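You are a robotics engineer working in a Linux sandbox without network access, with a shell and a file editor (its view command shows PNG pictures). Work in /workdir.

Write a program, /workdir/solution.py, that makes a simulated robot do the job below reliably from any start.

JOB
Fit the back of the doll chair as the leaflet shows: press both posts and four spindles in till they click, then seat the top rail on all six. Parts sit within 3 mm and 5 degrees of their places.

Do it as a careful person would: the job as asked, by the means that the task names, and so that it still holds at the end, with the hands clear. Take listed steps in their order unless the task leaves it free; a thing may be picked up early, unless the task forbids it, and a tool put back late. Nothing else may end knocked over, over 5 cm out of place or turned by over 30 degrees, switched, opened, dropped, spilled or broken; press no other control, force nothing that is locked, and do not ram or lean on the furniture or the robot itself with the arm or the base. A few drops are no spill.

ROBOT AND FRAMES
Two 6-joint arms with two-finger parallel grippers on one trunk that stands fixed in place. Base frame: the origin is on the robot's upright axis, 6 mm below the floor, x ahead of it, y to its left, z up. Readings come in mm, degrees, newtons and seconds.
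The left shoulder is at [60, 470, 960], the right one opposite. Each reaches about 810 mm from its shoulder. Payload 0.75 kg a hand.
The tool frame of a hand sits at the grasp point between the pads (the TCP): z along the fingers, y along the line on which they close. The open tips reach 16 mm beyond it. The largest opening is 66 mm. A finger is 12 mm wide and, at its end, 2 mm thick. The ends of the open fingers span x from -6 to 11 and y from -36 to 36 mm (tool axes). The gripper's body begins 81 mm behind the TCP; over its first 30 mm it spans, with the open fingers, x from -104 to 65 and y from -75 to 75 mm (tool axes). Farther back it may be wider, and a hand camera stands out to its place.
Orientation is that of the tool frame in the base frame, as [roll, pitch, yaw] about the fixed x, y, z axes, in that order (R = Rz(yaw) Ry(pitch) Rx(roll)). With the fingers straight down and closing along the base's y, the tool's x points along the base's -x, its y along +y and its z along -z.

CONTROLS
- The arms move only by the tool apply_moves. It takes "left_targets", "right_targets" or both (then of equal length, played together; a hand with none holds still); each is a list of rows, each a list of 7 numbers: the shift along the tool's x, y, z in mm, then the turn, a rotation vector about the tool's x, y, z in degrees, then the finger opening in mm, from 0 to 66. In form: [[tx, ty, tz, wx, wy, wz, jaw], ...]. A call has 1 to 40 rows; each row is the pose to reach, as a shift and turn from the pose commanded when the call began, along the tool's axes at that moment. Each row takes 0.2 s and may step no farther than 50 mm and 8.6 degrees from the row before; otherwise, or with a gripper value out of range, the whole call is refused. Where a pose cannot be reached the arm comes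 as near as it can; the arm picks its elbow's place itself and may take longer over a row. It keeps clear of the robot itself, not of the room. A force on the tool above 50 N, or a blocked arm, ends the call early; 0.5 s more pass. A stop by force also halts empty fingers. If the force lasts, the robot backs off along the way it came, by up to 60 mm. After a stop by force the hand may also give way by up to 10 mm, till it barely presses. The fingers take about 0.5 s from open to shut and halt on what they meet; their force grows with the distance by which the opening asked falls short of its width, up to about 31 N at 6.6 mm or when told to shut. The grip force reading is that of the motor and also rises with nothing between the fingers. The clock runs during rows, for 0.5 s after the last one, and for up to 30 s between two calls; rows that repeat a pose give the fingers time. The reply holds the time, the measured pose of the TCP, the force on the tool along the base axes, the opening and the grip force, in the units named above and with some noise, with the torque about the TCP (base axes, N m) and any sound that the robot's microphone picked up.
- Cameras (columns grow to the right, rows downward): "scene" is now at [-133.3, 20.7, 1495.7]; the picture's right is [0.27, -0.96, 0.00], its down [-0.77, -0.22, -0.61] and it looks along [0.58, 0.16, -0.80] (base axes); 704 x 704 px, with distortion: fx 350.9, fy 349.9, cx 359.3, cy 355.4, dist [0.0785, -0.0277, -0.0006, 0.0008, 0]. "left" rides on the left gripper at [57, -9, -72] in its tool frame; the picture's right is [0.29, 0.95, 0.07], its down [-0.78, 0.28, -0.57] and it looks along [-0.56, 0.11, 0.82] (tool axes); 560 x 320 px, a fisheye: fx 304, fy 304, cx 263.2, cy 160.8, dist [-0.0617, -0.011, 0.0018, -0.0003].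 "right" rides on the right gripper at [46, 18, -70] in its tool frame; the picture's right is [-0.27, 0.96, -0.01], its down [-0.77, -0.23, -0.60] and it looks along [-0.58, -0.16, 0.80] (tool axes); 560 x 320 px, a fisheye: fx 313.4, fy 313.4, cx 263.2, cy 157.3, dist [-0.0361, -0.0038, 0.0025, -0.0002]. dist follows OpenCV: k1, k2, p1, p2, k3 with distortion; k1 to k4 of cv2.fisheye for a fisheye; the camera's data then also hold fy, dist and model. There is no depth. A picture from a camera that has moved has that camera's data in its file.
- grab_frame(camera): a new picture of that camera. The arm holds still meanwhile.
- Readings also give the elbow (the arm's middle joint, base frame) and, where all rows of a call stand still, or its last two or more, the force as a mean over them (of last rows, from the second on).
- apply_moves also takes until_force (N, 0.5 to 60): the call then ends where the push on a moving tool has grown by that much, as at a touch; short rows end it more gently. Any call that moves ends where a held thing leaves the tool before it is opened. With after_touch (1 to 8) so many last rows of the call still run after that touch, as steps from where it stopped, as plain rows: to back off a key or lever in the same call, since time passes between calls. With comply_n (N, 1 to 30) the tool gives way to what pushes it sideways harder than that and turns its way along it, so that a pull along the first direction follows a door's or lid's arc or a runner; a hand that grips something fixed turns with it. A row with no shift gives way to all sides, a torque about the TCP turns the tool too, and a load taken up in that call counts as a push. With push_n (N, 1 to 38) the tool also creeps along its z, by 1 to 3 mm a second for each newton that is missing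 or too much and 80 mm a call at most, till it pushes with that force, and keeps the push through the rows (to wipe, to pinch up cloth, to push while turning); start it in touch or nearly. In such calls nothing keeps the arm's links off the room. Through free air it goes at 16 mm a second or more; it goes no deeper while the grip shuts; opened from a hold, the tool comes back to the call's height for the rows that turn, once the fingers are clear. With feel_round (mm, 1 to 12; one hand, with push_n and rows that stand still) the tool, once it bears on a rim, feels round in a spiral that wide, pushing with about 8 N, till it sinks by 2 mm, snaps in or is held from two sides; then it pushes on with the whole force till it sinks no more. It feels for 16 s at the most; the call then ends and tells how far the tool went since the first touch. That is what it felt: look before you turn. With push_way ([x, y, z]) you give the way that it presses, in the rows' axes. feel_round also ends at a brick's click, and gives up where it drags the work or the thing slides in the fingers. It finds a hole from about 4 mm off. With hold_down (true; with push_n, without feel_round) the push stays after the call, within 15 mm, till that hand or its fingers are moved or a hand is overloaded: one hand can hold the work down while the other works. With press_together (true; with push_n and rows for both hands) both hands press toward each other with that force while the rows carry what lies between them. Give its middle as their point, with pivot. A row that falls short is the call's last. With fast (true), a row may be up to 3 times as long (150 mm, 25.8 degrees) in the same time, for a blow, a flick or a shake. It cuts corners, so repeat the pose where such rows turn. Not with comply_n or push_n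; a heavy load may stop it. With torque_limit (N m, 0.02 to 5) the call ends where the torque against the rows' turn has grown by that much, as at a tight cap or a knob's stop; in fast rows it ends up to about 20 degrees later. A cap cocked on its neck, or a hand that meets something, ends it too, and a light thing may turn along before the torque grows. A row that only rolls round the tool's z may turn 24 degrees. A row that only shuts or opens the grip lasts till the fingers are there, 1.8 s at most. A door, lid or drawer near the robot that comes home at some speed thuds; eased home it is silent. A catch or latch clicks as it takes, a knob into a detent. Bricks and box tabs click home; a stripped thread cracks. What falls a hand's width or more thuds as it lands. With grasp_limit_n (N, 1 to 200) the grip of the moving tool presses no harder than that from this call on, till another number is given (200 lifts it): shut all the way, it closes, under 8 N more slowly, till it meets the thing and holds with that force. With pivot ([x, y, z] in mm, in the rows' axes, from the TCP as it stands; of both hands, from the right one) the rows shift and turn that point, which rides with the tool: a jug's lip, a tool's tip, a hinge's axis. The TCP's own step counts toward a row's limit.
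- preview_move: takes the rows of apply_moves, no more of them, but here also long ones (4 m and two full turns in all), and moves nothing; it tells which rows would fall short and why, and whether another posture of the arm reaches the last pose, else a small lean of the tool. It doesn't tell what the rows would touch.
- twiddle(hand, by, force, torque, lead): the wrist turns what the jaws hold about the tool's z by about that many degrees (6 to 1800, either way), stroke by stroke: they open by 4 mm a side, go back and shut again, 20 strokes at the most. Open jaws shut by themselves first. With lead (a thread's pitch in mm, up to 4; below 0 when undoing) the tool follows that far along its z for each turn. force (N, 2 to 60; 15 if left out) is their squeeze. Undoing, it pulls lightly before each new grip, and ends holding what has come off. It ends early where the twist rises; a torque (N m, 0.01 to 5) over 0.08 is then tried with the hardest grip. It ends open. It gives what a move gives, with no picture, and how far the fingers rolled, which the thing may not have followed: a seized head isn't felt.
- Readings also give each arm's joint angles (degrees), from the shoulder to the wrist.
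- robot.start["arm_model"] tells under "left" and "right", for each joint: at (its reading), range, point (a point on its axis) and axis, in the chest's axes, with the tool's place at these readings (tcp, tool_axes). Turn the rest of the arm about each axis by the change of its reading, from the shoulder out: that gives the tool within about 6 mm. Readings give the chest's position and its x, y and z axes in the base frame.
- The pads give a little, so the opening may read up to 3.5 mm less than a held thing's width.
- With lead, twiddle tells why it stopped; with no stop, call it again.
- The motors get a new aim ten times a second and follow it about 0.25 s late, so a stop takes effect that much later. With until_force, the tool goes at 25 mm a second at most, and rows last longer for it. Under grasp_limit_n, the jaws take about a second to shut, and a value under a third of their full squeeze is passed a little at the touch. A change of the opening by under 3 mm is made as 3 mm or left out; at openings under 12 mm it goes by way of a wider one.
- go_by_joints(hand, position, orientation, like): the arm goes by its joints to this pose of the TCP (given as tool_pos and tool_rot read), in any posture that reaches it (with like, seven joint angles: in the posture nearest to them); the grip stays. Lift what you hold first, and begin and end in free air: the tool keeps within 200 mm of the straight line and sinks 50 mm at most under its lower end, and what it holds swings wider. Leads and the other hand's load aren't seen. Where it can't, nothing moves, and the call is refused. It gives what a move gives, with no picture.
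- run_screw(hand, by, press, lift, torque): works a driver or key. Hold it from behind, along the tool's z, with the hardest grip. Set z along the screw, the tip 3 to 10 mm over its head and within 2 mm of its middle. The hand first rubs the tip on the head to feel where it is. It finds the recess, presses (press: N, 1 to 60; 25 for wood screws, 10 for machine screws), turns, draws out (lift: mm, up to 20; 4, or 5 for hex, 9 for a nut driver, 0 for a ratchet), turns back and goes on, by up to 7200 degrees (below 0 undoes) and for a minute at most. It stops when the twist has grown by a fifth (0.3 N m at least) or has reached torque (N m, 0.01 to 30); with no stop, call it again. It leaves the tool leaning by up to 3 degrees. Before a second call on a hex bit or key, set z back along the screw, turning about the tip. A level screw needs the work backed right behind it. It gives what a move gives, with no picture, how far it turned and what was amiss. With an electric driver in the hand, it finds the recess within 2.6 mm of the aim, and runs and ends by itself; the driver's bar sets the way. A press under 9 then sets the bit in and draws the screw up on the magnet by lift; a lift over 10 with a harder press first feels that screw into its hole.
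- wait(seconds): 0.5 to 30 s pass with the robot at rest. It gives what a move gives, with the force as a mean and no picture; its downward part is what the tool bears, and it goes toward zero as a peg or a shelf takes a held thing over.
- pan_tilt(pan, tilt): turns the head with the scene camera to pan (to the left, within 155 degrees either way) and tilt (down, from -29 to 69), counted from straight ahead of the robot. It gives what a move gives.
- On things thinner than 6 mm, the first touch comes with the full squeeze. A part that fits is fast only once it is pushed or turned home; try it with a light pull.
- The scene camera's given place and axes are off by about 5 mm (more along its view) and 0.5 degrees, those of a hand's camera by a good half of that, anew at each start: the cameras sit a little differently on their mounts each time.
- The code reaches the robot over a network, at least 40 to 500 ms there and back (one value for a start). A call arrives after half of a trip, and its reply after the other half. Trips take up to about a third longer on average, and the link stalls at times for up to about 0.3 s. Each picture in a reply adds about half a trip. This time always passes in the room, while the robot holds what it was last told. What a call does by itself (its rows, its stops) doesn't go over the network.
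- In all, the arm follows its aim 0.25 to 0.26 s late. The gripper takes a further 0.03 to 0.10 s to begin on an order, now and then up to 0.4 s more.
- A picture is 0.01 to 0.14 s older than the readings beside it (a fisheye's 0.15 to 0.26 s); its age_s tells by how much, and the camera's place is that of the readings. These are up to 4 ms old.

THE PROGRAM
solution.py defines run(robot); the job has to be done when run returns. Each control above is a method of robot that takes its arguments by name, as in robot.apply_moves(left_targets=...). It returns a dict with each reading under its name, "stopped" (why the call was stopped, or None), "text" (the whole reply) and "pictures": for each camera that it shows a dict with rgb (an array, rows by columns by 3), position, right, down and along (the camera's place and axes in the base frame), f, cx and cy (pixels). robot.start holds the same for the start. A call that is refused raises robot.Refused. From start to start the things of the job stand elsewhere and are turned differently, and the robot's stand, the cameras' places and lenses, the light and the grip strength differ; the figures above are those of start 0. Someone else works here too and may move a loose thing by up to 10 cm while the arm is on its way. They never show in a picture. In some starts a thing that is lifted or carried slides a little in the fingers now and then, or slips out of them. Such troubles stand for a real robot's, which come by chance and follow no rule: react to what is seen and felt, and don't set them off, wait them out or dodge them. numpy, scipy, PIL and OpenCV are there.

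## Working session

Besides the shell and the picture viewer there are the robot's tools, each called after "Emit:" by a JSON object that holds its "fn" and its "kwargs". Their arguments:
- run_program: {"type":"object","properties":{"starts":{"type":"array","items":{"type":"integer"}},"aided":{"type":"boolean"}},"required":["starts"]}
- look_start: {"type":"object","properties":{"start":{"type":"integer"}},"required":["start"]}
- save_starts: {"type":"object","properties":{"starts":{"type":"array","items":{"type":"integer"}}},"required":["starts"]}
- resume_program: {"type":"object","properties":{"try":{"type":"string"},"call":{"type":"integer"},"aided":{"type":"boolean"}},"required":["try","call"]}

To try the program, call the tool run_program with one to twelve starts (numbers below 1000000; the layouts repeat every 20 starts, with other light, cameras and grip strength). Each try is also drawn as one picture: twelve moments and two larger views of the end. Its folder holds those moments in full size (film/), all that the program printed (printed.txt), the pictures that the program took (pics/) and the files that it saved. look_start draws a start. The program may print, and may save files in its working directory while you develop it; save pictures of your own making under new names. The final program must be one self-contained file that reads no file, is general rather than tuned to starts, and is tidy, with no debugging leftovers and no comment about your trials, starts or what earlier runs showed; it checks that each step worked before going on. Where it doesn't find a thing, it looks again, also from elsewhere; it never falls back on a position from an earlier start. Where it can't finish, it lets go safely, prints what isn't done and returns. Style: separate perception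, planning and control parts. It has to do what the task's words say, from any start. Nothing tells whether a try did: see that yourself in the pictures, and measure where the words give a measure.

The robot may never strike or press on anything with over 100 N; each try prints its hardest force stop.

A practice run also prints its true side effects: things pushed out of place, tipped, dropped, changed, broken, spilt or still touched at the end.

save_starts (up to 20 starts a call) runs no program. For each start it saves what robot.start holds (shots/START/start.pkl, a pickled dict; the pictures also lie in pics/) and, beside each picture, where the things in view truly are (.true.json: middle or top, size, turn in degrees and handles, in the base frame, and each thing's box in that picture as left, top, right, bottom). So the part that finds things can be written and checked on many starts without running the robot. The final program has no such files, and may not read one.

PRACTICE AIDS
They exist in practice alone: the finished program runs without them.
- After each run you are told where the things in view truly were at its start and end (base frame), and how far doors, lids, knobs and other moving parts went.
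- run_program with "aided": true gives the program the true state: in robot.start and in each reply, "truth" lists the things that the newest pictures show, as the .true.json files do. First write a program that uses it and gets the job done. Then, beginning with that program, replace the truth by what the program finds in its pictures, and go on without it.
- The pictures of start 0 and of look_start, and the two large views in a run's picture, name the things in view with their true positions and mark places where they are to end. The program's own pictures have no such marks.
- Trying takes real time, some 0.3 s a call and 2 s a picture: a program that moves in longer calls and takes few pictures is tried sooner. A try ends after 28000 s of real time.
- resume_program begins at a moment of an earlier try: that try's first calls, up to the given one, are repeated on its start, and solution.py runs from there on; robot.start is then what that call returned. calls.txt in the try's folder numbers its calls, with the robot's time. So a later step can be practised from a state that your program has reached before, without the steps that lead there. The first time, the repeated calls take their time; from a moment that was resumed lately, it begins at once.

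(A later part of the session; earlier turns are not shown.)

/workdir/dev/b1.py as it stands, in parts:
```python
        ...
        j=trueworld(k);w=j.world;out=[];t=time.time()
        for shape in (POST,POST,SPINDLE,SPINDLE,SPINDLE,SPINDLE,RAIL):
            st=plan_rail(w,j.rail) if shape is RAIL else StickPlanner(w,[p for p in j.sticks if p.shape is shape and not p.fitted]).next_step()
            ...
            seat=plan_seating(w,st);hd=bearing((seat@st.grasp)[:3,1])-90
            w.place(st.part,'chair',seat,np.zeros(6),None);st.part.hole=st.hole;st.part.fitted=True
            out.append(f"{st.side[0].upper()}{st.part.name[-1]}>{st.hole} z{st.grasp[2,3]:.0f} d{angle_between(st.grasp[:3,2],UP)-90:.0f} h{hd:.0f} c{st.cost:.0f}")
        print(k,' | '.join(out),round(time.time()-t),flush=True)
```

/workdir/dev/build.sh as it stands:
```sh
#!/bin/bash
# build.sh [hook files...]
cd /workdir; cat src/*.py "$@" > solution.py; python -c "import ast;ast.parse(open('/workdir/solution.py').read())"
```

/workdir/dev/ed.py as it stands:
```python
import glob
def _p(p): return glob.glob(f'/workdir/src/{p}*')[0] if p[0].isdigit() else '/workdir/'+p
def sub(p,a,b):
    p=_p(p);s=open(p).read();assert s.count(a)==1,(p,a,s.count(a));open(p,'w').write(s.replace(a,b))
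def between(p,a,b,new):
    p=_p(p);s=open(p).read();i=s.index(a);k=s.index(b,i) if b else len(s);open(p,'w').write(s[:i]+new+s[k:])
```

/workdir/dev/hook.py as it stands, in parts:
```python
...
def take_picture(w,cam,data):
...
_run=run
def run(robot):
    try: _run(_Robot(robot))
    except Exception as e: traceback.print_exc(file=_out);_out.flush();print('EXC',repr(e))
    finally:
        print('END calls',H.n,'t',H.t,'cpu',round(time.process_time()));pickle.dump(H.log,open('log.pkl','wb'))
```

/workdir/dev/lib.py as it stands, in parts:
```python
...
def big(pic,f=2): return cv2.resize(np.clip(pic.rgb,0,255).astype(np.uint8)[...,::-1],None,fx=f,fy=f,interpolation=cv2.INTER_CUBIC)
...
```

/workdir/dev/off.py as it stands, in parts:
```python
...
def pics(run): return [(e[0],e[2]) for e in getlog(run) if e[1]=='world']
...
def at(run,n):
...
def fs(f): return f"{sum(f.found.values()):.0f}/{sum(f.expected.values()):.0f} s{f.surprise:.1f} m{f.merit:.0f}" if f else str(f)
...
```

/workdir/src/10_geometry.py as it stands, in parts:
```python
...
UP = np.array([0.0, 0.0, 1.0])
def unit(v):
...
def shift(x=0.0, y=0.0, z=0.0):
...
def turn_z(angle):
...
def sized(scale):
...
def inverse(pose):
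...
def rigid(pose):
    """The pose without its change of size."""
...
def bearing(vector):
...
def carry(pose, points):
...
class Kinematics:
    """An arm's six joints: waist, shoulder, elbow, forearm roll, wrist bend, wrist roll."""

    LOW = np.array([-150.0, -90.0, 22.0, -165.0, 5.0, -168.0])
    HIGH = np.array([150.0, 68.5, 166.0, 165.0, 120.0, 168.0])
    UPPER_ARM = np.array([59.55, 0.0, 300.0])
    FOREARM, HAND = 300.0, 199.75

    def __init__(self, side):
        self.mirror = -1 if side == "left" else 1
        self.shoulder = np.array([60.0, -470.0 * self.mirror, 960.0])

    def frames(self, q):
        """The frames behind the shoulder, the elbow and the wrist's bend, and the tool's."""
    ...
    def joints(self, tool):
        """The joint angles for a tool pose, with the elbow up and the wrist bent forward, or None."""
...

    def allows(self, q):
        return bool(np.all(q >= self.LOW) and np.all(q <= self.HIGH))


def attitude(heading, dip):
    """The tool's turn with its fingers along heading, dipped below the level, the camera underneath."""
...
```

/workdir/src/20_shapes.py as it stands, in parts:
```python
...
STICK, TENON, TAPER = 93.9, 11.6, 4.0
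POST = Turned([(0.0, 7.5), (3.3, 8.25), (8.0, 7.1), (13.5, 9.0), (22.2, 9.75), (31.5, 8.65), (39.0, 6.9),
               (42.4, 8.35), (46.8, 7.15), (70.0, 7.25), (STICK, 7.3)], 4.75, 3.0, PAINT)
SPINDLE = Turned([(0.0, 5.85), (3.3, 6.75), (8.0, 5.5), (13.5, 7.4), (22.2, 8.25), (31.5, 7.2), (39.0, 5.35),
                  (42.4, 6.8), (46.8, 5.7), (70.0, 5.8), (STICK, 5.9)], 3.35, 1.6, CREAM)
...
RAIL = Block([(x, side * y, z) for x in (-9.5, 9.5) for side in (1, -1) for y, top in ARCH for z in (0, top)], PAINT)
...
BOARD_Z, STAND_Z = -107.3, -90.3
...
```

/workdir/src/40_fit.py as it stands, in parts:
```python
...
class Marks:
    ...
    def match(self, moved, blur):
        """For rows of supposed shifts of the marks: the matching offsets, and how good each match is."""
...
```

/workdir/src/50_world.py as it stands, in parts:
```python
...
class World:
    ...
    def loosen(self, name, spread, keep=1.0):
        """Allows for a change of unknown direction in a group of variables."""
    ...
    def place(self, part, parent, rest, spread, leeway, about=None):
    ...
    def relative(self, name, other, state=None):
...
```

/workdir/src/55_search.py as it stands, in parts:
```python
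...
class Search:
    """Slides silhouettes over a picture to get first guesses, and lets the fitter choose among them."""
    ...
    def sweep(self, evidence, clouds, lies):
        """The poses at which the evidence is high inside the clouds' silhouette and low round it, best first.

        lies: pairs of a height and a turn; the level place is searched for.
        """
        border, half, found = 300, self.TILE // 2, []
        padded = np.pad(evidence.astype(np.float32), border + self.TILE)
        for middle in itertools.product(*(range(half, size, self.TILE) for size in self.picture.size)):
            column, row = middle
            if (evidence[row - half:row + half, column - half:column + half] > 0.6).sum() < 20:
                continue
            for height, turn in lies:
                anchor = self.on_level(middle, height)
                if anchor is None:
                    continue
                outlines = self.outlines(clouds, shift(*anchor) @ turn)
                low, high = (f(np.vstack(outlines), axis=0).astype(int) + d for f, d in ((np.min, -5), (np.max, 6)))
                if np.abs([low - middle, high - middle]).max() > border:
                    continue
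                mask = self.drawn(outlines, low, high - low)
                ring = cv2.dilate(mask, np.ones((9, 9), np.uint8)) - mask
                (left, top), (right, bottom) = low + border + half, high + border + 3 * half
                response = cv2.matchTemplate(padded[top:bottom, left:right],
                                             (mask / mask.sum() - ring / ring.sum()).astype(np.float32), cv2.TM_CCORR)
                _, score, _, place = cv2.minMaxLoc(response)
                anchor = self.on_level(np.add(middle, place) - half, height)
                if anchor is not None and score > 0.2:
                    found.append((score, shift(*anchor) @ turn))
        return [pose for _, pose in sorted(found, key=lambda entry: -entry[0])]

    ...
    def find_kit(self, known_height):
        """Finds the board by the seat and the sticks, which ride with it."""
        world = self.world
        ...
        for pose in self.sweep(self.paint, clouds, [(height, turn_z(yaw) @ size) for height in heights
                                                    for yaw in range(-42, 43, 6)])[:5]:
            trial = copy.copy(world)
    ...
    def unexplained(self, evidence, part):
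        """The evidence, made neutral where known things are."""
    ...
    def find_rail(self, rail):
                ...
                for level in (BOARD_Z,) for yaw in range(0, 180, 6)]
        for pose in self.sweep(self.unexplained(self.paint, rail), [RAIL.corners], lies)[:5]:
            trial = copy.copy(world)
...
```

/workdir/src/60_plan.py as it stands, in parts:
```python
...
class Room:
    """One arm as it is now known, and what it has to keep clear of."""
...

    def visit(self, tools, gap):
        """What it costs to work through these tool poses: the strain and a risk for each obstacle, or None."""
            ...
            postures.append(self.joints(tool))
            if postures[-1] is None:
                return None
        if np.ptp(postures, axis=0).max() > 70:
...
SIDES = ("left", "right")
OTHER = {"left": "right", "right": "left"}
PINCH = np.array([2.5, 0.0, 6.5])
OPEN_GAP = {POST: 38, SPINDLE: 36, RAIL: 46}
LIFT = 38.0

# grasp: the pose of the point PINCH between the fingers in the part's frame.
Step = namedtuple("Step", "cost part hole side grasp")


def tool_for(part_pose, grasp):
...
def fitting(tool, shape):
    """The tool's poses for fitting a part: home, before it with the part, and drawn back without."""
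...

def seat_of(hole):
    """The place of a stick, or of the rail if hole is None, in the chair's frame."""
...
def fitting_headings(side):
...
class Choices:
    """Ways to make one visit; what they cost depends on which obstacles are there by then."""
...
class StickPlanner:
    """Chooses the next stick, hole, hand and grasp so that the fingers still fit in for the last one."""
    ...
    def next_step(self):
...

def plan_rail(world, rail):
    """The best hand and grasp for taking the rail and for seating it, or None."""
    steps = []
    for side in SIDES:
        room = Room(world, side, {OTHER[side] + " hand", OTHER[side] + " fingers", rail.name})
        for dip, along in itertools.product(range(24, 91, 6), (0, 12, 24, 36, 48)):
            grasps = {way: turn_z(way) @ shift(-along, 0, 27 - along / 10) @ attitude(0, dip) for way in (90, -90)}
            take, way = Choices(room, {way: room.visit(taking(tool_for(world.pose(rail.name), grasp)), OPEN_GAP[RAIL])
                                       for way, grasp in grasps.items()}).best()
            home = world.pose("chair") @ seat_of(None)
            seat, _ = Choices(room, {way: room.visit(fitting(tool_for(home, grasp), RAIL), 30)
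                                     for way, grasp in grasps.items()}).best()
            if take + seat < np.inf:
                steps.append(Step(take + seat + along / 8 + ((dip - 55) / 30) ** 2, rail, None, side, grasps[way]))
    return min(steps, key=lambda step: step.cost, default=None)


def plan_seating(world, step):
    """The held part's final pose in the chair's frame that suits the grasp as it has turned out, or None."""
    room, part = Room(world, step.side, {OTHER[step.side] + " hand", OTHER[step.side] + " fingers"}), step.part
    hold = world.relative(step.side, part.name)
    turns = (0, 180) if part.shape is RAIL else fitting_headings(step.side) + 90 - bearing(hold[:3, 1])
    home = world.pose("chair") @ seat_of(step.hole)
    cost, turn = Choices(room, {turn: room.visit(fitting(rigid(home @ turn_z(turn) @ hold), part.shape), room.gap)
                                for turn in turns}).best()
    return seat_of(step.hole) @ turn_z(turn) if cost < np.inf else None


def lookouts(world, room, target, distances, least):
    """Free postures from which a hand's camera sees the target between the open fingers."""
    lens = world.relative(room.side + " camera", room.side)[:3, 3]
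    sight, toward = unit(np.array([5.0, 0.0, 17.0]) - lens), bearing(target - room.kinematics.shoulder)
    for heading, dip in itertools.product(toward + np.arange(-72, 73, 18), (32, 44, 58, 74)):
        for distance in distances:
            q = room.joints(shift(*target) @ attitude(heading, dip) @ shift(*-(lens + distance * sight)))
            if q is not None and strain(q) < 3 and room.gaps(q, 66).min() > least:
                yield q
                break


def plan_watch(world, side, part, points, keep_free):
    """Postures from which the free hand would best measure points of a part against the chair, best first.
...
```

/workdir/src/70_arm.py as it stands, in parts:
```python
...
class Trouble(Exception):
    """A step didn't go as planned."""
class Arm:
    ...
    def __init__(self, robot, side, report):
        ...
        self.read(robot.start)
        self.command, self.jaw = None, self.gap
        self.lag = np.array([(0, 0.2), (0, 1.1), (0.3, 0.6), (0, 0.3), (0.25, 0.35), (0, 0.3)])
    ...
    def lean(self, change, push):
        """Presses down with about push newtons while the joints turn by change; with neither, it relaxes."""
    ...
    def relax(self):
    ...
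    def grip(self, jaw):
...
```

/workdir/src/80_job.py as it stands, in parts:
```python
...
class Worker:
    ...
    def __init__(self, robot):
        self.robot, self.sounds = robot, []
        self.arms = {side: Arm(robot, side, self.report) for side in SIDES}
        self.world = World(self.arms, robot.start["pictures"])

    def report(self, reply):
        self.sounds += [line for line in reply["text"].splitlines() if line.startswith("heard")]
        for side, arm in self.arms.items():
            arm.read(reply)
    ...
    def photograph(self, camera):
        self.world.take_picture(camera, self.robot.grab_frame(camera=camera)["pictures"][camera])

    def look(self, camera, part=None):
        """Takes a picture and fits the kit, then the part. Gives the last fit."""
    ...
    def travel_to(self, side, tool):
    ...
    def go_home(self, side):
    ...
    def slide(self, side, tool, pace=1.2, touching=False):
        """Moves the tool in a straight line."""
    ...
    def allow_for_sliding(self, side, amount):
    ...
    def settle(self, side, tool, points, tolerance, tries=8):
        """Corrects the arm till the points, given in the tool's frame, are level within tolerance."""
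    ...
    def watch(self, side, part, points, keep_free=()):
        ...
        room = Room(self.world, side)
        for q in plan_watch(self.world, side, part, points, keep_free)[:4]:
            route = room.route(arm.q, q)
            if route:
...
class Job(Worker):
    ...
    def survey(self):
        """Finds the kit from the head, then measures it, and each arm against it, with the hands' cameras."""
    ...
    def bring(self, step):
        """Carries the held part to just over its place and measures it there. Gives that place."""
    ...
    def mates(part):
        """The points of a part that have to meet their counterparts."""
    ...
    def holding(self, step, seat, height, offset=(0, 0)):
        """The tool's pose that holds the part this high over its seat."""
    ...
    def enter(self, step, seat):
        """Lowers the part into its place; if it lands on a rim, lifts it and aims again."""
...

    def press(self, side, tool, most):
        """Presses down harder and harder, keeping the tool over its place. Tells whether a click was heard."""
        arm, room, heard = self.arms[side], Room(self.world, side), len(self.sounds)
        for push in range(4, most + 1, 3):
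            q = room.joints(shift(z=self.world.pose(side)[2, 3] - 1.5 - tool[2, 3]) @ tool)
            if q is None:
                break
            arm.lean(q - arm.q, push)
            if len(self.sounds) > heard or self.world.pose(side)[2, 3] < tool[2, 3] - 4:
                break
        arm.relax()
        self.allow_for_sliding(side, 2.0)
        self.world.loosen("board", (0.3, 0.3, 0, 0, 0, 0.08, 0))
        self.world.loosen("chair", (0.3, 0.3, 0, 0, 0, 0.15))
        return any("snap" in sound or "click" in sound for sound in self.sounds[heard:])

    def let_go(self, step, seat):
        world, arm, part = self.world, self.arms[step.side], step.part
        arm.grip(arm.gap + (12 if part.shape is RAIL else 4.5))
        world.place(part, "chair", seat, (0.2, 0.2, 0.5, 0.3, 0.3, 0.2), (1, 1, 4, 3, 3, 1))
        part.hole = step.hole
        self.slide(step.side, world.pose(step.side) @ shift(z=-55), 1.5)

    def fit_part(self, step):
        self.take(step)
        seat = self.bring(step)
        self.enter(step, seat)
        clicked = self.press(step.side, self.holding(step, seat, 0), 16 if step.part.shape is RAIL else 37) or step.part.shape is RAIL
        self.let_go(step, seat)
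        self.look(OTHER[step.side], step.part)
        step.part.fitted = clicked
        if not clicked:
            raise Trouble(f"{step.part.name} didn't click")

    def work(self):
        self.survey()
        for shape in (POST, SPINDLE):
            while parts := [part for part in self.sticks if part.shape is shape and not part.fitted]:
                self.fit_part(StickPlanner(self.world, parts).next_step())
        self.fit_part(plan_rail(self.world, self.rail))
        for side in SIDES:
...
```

View /workdir/v/a.png

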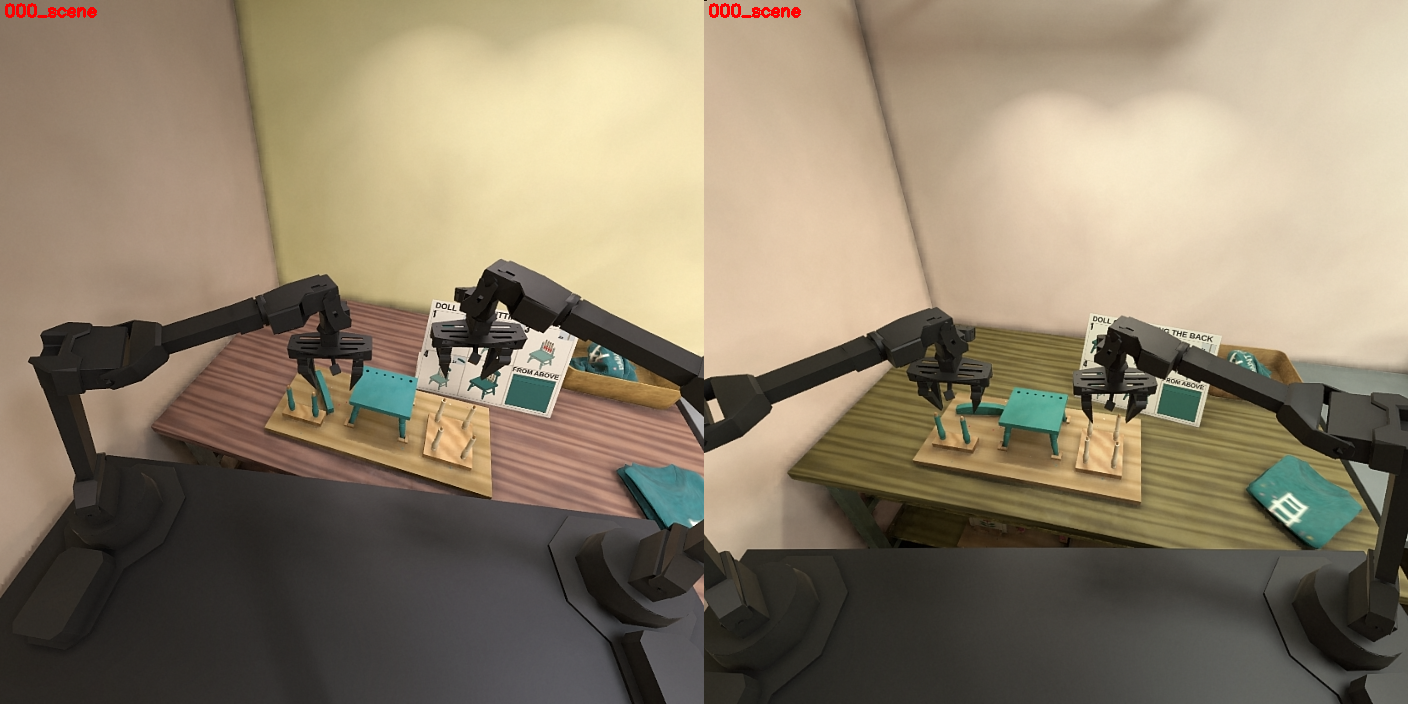

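```bash
cd /workdir/dev && cat > c7.py <<'E'
from off import *
from b1 import truerail
run='011_start13';n=[n for n,c in pics(run) if c=='scene'][0]
j,w,cam=at(run,n);print(Search(w,'scene').find_kit(False))
S=Search(w,'scene');board=w.pose('board');size=sized(np.linalg.norm(board[:3,0]));rail=j.rail
lies=[(carry(board,(0,0,BOARD_Z+15))[2],turn_z(yaw)@size@shift(z=-15)) for yaw in range(0,180,6)]
ev=S.unexplained(S.paint,rail)
for pose in S.sweep(ev,[RAIL.corners],lies)[:8]:
    t=copy.copy(w);t.place(rail,'board',inverse(board)@pose,(5,5,.2,.1,.1,4),None);P=inverse(board)@pose
    print(P[:2,3],bearing(P[:3,1]),fs(t.match('scene',{rail.name})))
cv2.imwrite('/workdir/v/a.png',np.hstack([big(S.picture,1),cv2.cvtColor((ev*255).astype(np.uint8),8)])[200:560])
E
python c7.py
```

```text
True
[ 28.21 219.26] -150.04505729943958 53/79 s0.4 m28
[ 270.16 -320.1 ] 167.95494270056042 False
[ -11.68 -674.7 ] -120.04505729943959 77/127 s5.9 m29
[ 37.67 226.28] -144.04505729943958 53/83 s7.0 m23
[ 266.34 -233.56] 173.95494270056042 False
[ -28.91 -712.81] -114.04505729943959 77/124 s7.6 m23
[ 262.41 -275.53] 131.95494270056042 False
[ -33.18 -710.62] -120.04505729943959 77/127 s10.0 m25
```

View /workdir/v/a.png

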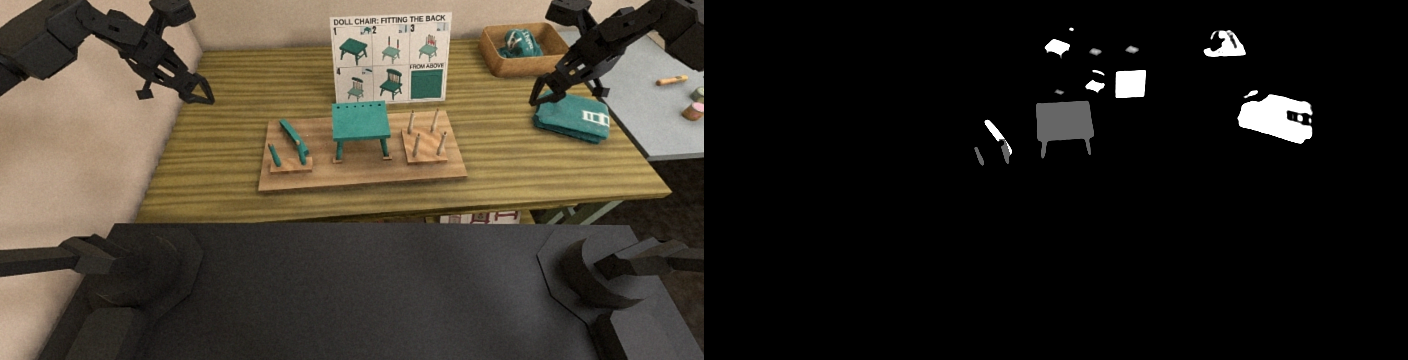

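```bash
cd /workdir/dev && cat > e3.py <<'E'
from ed import *
# kinematics margins
sub('10','''    LOW = np.array([-150.0, -90.0, 22.0, -165.0, 5.0, -168.0])
    HIGH = np.array([150.0, 68.5, 166.0, 165.0, 120.0, 168.0])
''','''    LOW = np.array([-150.0, -90.0, 17.0, -168.0, 3.0, -170.0])
    HIGH = np.array([150.0, 69.0, 168.0, 168.0, 122.0, 170.0])
    SPARE = np.array([5.0, 2.5, 11.0, 12.0, 11.0, 12.0])
''')
sub('10','''    def allows(self, q):
        return bool(np.all(q >= self.LOW) and np.all(q <= self.HIGH))
''','''    def allows(self, q, spare=0.0):
        return bool(np.all(q >= self.LOW + spare) and np.all(q <= self.HIGH - spare))
''')
sub('60','''            if postures[-1] is None:
                return None''','''            if postures[-1] is None or not self.kinematics.allows(postures[-1], self.kinematics.SPARE):
                return None''')
sub('70','self.command, self.jaw = None, self.gap','self.command, self.jaw = None, min(self.gap, 66.0)')
# search weights
sub('55','return [pose for _, pose in sorted(found, key=lambda entry: -entry[0])]','''found.sort(key=lambda entry: -entry[0])
        return [pose for score, pose in found[:5] if score > 0.8 * found[0][0]]''')
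sub('55','for yaw in range(-42, 43, 6)])[:5]:','for yaw in range(-42, 43, 6)]):')
sub('55','lies)[:5]:','lies):')
# rail plan
sub('60','''# grasp: the pose of the point PINCH between the fingers in the part's frame.
Step = namedtuple("Step", "cost part hole side grasp")''','''# grasp: the pose of the point PINCH between the fingers in the part's frame.
# rest: where in the chair's frame the part is to be set down for another grasp, if it isn't to be fitted at once.
Step = namedtuple("Step", "cost part hole side grasp rest", defaults=(None,))''')
between('60','def plan_rail','def lookouts','''def plan_rail(world, rail):
    """The next step for the rail: straight onto the sticks, or to a rest from which a better grasp gets it there."""
    rooms = {side: Room(world, side, {OTHER[side] + " hand", OTHER[side] + " fingers", rail.name}) for side in SIDES}
    holds = list(itertools.product(SIDES, range(26, 91, 8), (0, 12, 24)))

    def choices(pose, tools, gap):
        for side, dip, along in holds:
            grasps = [turn_z(way) @ shift(-along, 0, 27 - along / 10) @ attitude(0, dip) for way in (90, -90)]
            cost, way = Choices(rooms[side], {way: rooms[side].visit(tools(tool_for(pose, grasp)), gap)
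                                              for way, grasp in enumerate(grasps)}).best()
            yield cost, grasps[way or 0]

    def costs(pose, tools=taking, gap=OPEN_GAP[RAIL]):
        return np.array([cost for cost, _ in choices(pose, tools, gap)])

    take, grasps = zip(*choices(world.pose(rail.name), taking, OPEN_GAP[RAIL]))
    seat = (costs(world.pose("chair") @ seat_of(None), lambda tool: fitting(tool, RAIL), 30)
            + [along / 8 + ((dip - 55) / 30) ** 2 for _, dip, along in holds])
    ways = [(take + seat, None)]
    if ways[0][0].min() > 6:
        for rest in RAIL_RESTS:
            there = costs(world.pose("chair") @ rest)
            ways.append((take + there + 4 + (there + seat).min(), rest))
    total, rest = min(ways, key=lambda way: way[0].min())
    best = total.argmin()
    return Step(total[best], rail, None, holds[best][0], grasps[best], rest) if total[best] < np.inf else None


def plan_seating(world, step):
    """The held part's final pose in the chair's frame that suits the grasp as it has turned out, or None."""
    room, part = Room(world, step.side, {OTHER[step.side] + " hand", OTHER[step.side] + " fingers"}), step.part
    hold = world.relative(step.side, part.name)
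    turns = (0, 180) if part.shape is RAIL else fitting_headings(step.side) + 90 - bearing(hold[:3, 1])
    seat = seat_of(step.hole) if step.rest is None else step.rest
    home = world.pose("chair") @ seat
    cost, turn = Choices(room, {turn: room.visit(fitting(rigid(home @ turn_z(turn) @ hold), part.shape), room.gap, 0.5)
                                for turn in turns}).best()
    return seat @ turn_z(turn) if cost < np.inf else None


''')
sub('60','def visit(self, tools, gap):','def visit(self, tools, gap, spare=1.0):')
sub('60','self.kinematics.SPARE):','spare * Kinematics.SPARE):')
sub('60','''LIFT = 38.0
''','''LIFT = 38.0
RAIL_RESTS = [shift(x, 0, 0) @ turn_z(yaw) for x, yaw in ((-48, 0), (-30, 0), (-30, 20), (-30, -20))]
''')
sub('dev/b1.py',"for shape in (POST,POST,SPINDLE,SPINDLE,SPINDLE,SPINDLE,RAIL):","for shape in (POST,POST,SPINDLE,SPINDLE,SPINDLE,SPINDLE,RAIL,RAIL,RAIL):\n            if j.rail.fitted:break")
sub('dev/b1.py',"st.part.fitted=True","st.part.fitted=st.rest is None")
sub('dev/b1.py',"c{st.cost:.0f}\")","c{st.cost:.0f}\"+(f' y{st.grasp[1,3]:.0f} {seat[0,3]:.0f}' if shape is RAIL else ''))")
E
python e3.py; (python b1.py plan 'range(0,10)' > /tmp/p1 & python b1.py plan 'range(10,20)' > /tmp/p2; wait); cat /tmp/p1 /tmp/p2
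```

```text
0 L1>5 z56 d56 h-30 c2 | L2>0 z56 d56 h-55 c1 | L1>4 z56 d38 h-21 c22 | L3>3 z83 d56 h-55 c19 | L2>2 z56 d38 h-30 c14 | L4>1 z83 d38 h-7 c10 | Ll>None z27 d66 h-90 c2 y0 54 4
1 L1>5 z56 d46 h-42 c1 | L2>0 z56 d56 h-55 c0 | R2>1 z83 d56 h55 c19 | R4>2 z83 d56 h55 c16 | R3>3 z56 d38 h30 c13 | L1>4 z72 d30 h0 c9 | Ll>None z27 d42 h-90 c5 y0 54 6
2 L1>5 z56 d56 h-14 c2 | L2>0 z56 d56 h-55 c1 | L1>4 z83 d56 h-55 c19 | L3>3 z83 d56 h-55 c16 | L2>2 z56 d38 h-21 c12 | L4>1 z83 d38 h-7 c9 | Ll>None z27 d66 h-90 c2 y0 54 5
3 L1>5 z56 d38 h-42 c2 | L2>0 z56 d56 h-30 c0 | R4>1 z56 d38 h21 c19 | R2>2 z83 d56 h55 c16 | R3>3 z56 d38 h21 c12 | R1>4 z83 d30 h0 c9 | Ll>None z27 d34 h-90 c7 y0 54 5
4 L1>5 z56 d56 h-30 c1 | L2>0 z56 d56 h-30 c0 | L1>1 z56 d38 h10 c19 | R4>2 z72 d46 h42 c15 | R3>3 z72 d46 h30 c12 | L2>4 z83 d30 h0 c8 | Ll>None z27 d50 h-90 c3 y0 54 5
5 L1>5 z56 d38 h-55 c2 | L2>0 z56 d56 h-55 c0 | R2>1 z83 d56 h55 c21 | R4>2 z83 d56 h55 c18 | R3>3 z56 d38 h30 c15 | L1>4 z72 d22 h0 c11 | Ll>None z26 d74 h-90 c12 y12 -48 | Rl>None z27 d50 h90 c4 y0 54 5
6 L1>5 z56 d56 h-42 c1 | L2>0 z56 d56 h-30 c0 | L1>1 z56 d38 h10 c24 | L3>2 z83 d46 h10 c20 | R4>3 z56 d30 h30 c14 | L2>4 z72 d22 h0 c8 | Ll>None z27 d42 h-90 c3 y0 54 4
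7 L1>5 z56 d56 h-30 c1 | L2>0 z56 d56 h-30 c1 | R2>1 z56 d30 h21 c22 | R4>2 z56 d38 h30 c18 | R3>3 z72 d38 h30 c14 | L1>4 z72 d22 h-0 c10 | Ll>None z27 d66 h-90 c2 y0 54 5
8 L1>5 z56 d56 h-14 c2 | L2>0 z56 d56 h-55 c1 | L1>4 z83 d56 h-42 c22 | L3>3 z83 d56 h-55 c19 | L2>2 z56 d38 h-21 c14 | L4>1 z83 d30 h0 c10 | Ll>None z27 d74 h-90 c2 y0 54 4
9 L1>5 z56 d56 h-30 c1 | L2>0 z56 d56 h-55 c0 | L1>1 z72 d38 h10 c21 | R2>2 z56 d30 h21 c17 | R4>3 z56 d30 h21 c13 | R3>4 z72 d22 h0 c9 | Ll>None z27 d58 h-90 c2 y0 54 4
10 L1>5 z56 d56 h-14 c2 | L2>0 z56 d56 h-30 c1 | L1>1 z72 d38 h10 c21 | R4>2 z56 d38 h30 c17 | R2>3 z83 d46 h30 c13 | R3>4 z72 d30 h0 c9 | Ll>None z27 d74 h-90 c2 y0 54 5
11 L1>5 z56 d56 h-14 c1 | L2>0 z56 d56 h-55 c1 | L1>4 z83 d56 h-42 c21 | L2>3 z56 d38 h-21 c18 | L3>2 z83 d46 h-30 c15 | L4>1 z83 d38 h0 c10 | Ll>None z27 d66 h-90 c2 y0 54 5
12 L1>5 z56 d46 h-30 c1 | L2>0 z56 d56 h-21 c0 | L1>1 z72 d38 h10 c24 | R4>2 z56 d30 h42 c21 | R3>3 z72 d30 h30 c14 | L2>4 z72 d30 h0 c9 | Ll>None z25 d58 h-90 c17 y24 -48 | Rl>None z25 d26 h90 c10 y-24 54 4
13 L1>5 z56 d46 h-55 c1 | L2>0 z56 d56 h-55 c0 | R2>1 z72 d38 h30 c22 | R4>2 z72 d38 h30 c18 | R1>3 z72 d46 h30 c14 | R3>4 z72 d30 h0 c10 | Ll>None z26 d50 h-90 c9 y12 54 4
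14 L1>5 z56 d56 h-42 c1 | L2>0 z56 d56 h-55 c1 | R4>1 z56 d38 h21 c20 | R2>2 z72 d46 h42 c17 | R3>3 z56 d38 h30 c13 | L1>4 z83 d30 h0 c9 | Ll>None z27 d58 h-90 c4 y0 54 5
15 L1>5 z56 d46 h-42 c1 | L2>0 z56 d56 h-55 c0 | R4>1 z72 d46 h30 c21 | R2>2 z83 d56 h55 c18 | R3>3 z56 d38 h30 c14 | L1>4 z72 d22 h0 c10 | Ll>None z27 d42 h-90 c4 y0 54 5
16 L1>5 z56 d56 h-30 c4 | L2>0 z56 d56 h-30 c1 | L1>4 z83 d56 h-42 c21 | L2>3 z83 d56 h-55 c18 | L3>2 z83 d46 h-30 c14 | L4>1 z72 d30 h-0 c10 | Ll>None z27 d66 h-90 c2 y0 54 5
17 L1>5 z56 d56 h-42 c1 | L2>0 z56 d56 h-55 c1 | R2>1 z56 d30 h21 c20 | R4>2 z56 d30 h21 c16 | R3>3 z56 d38 h30 c12 | L1>4 z83 d30 h0 c9 | Ll>None z27 d58 h-90 c4 y0 54 5
18 L1>5 z56 d56 h-42 c1 | L2>0 z56 d56 h-55 c0 | R2>1 z83 d56 h42 c21 | R1>2 z83 d56 h55 c18 | R4>3 z56 d38 h30 c15 | R3>4 z72 d30 h0 c10 | Ll>None z27 d50 h-90 c3 y0 54 5
19 L1>5 z56 d56 h-42 c1 | L2>0 z56 d56 h-55 c1 | R2>1 z56 d30 h21 c21 | R4>2 z56 d30 h21 c17 | R3>3 z56 d38 h30 c12 | L1>4 z83 d30 h0 c9 | Ll>None z27 d58 h-90 c3 y0 54 5
```

```bash
cd /workdir/dev && cat > e4.py <<'E'
from ed import *
sub('60','range(26, 91, 8), (0, 12, 24))','range(18, 91, 8), (0, 12, 24, 36))')
sub('60','''def seat_of(hole):''','''def on_shoulder(tool, stick, height):
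    """The tool, shifted so that its fingers' lower corners are this high over an upright stick's upper shoulder."""
    corner = carry(stick, (0, 0, STICK)) + height * UP + unit(tool[:3, 2] * [1, 1, 0])
    return shift(*(corner - carry(tool, FINGER_CORNER))) @ tool


def seat_of(hole):''')
sub('60','''OPEN_GAP =''','''FINGER_CORNER = np.array([7.6, 0.0, 17.0])
OPEN_GAP =''')
sub('80','''        self.robot, self.sounds = robot, []
''','''        self.robot, self.clicks = robot, 0
''')
sub('80','''    def report(self, reply):
        self.sounds += [line for line in reply["text"].splitlines() if line.startswith("heard")]
''','''    def listen(self, reply):
        self.clicks += sum(line.startswith("heard") and ("snap" in line or "click" in line)
                           for line in reply["text"].splitlines())

    def report(self, reply):
        self.listen(reply)
''')
sub('80','''        self.world.take_picture(camera, self.robot.grab_frame(camera=camera)["pictures"][camera])
''','''        reply = self.robot.grab_frame(camera=camera)
        self.listen(reply)
        self.world.take_picture(camera, reply["pictures"][camera])
''')
sub('80','''        for q in plan_watch(self.world, side, part, points, keep_free)[:4]:
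''','''        postures = plan_watch(self.world, side, part, points, keep_free)
        for q in [q for q in postures if np.abs(q - arm.q).max() > 10][:4]:
''')
between('80','    def press(self','def run(robot)','''    def press(self, side, tool, most):
        """Presses down harder and harder, keeping the tool over its place, till a click or a force of most."""
        arm, room, clicks = self.arms[side], Room(self.world, side), self.clicks
        for push in range(4, int(1.5 * most), 3):
            q = room.joints(shift(z=self.world.pose(side)[2, 3] - 1.5 - tool[2, 3]) @ tool)
            arm.lean(np.zeros(6) if q is None else q - arm.q, push)
            if self.clicks > clicks or arm.force[2] > most or self.world.pose(side)[2, 3] < tool[2, 3] - 4:
                break
        arm.relax()
        self.allow_for_sliding(side, 2.0)
        self.world.loosen("board", (0.3, 0.3, 0, 0, 0, 0.08, 0))
        self.world.loosen("chair", (0.3, 0.3, 0, 0, 0, 0.15))

    def press_on_shoulder(self, side, stick):
        """Takes a stick by its upper tenon, where the fingers can't slide down, and presses it home."""
        world, arm = self.world, self.arms[side]
        gap, attitude_now = arm.jaw, world.pose(side)
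        for height in (2.5, 4.5, 6.5):
            tool = on_shoulder(attitude_now, world.pose(stick.name), height)
            self.slide(side, tool, 0.6)
            self.settle(side, tool, [FINGER_CORNER], 0.8, 5)
            arm.grip(0)
            on_tenon = 3 < arm.gap < 2 * stick.shape.tenon_radius + 2
            if on_tenon:
                self.press(side, shift(z=-height - 2) @ tool, 38)
            arm.grip(gap)
            if on_tenon:
                return

    def let_go(self, step, seat):
        world, arm, part = self.world, self.arms[step.side], step.part
        arm.grip(arm.gap + (12 if part.shape is RAIL else 4.5))
        world.place(part, "chair", seat, (0.2, 0.2, 0.5, 0.3, 0.3, 0.2), (1, 1, 4, 3, 3, 1))
        part.hole = step.hole

    def back_off(self, side):
        self.slide(side, self.world.pose(side) @ shift(z=-55), 1.5)

    def set_down(self, step):
        world, side, part = self.world, step.side, step.part
        seat = plan_seating(world, step)
        self.travel_to(side, self.holding(step, seat, LIFT))
        self.look(side, part)
        self.slide(side, self.holding(step, seat, 8))
        self.look(side, part)
        self.settle(side, self.holding(step, seat, 8), carry(world.relative(part.name, side), self.mates(part)), 2.0)
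        self.slide(side, self.holding(step, seat, 0), 0.3, touching=True)
        self.press(side, self.holding(step, seat, 0), 6)
        self.arms[side].grip(OPEN_GAP[part.shape])
        world.place(part, "chair", seat, (2, 2, 0.2, 0.1, 0.1, 2), (8, 8, 1, 1, 1, 6))
        self.back_off(side)
        self.look(side, part)

    def fit_part(self, step):
        part = step.part
        self.take(step)
        if step.rest is not None:
            return self.set_down(step)
        seat = self.bring(step)
        clicks = self.clicks
        self.enter(step, seat)
        if self.clicks == clicks:
            self.press(step.side, self.holding(step, seat, 0), 18 if part.shape is RAIL else 11)
        self.let_go(step, seat if self.clicks > clicks or part.shape is RAIL else shift(z=1.3) @ seat)
        if self.clicks == clicks and part.shape is not RAIL:
            self.press_on_shoulder(step.side, part)
        self.back_off(step.side)
        part.fitted = self.clicks > clicks or part.shape is RAIL
        if not part.fitted:
            raise Trouble(f"{part.name} didn't click")
        self.world.place(part, "chair", seat, (0.2, 0.2, 0.3, 0.3, 0.3, 0.2), (1, 1, 4, 3, 3, 1))
        part.hole = step.hole
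        self.look(OTHER[step.side], part)

    def work(self):
        self.survey()
        for shape in (POST, SPINDLE):
            while parts := [part for part in self.sticks if part.shape is shape and not part.fitted]:
                self.fit_part(StickPlanner(self.world, parts).next_step())
        while not self.rail.fitted:
            self.fit_part(plan_rail(self.world, self.rail))
        for side in SIDES:
            self.go_home(side)


''')
E
python e4.py; ./build.sh dev/hook.py
```

```text
(no output)
```

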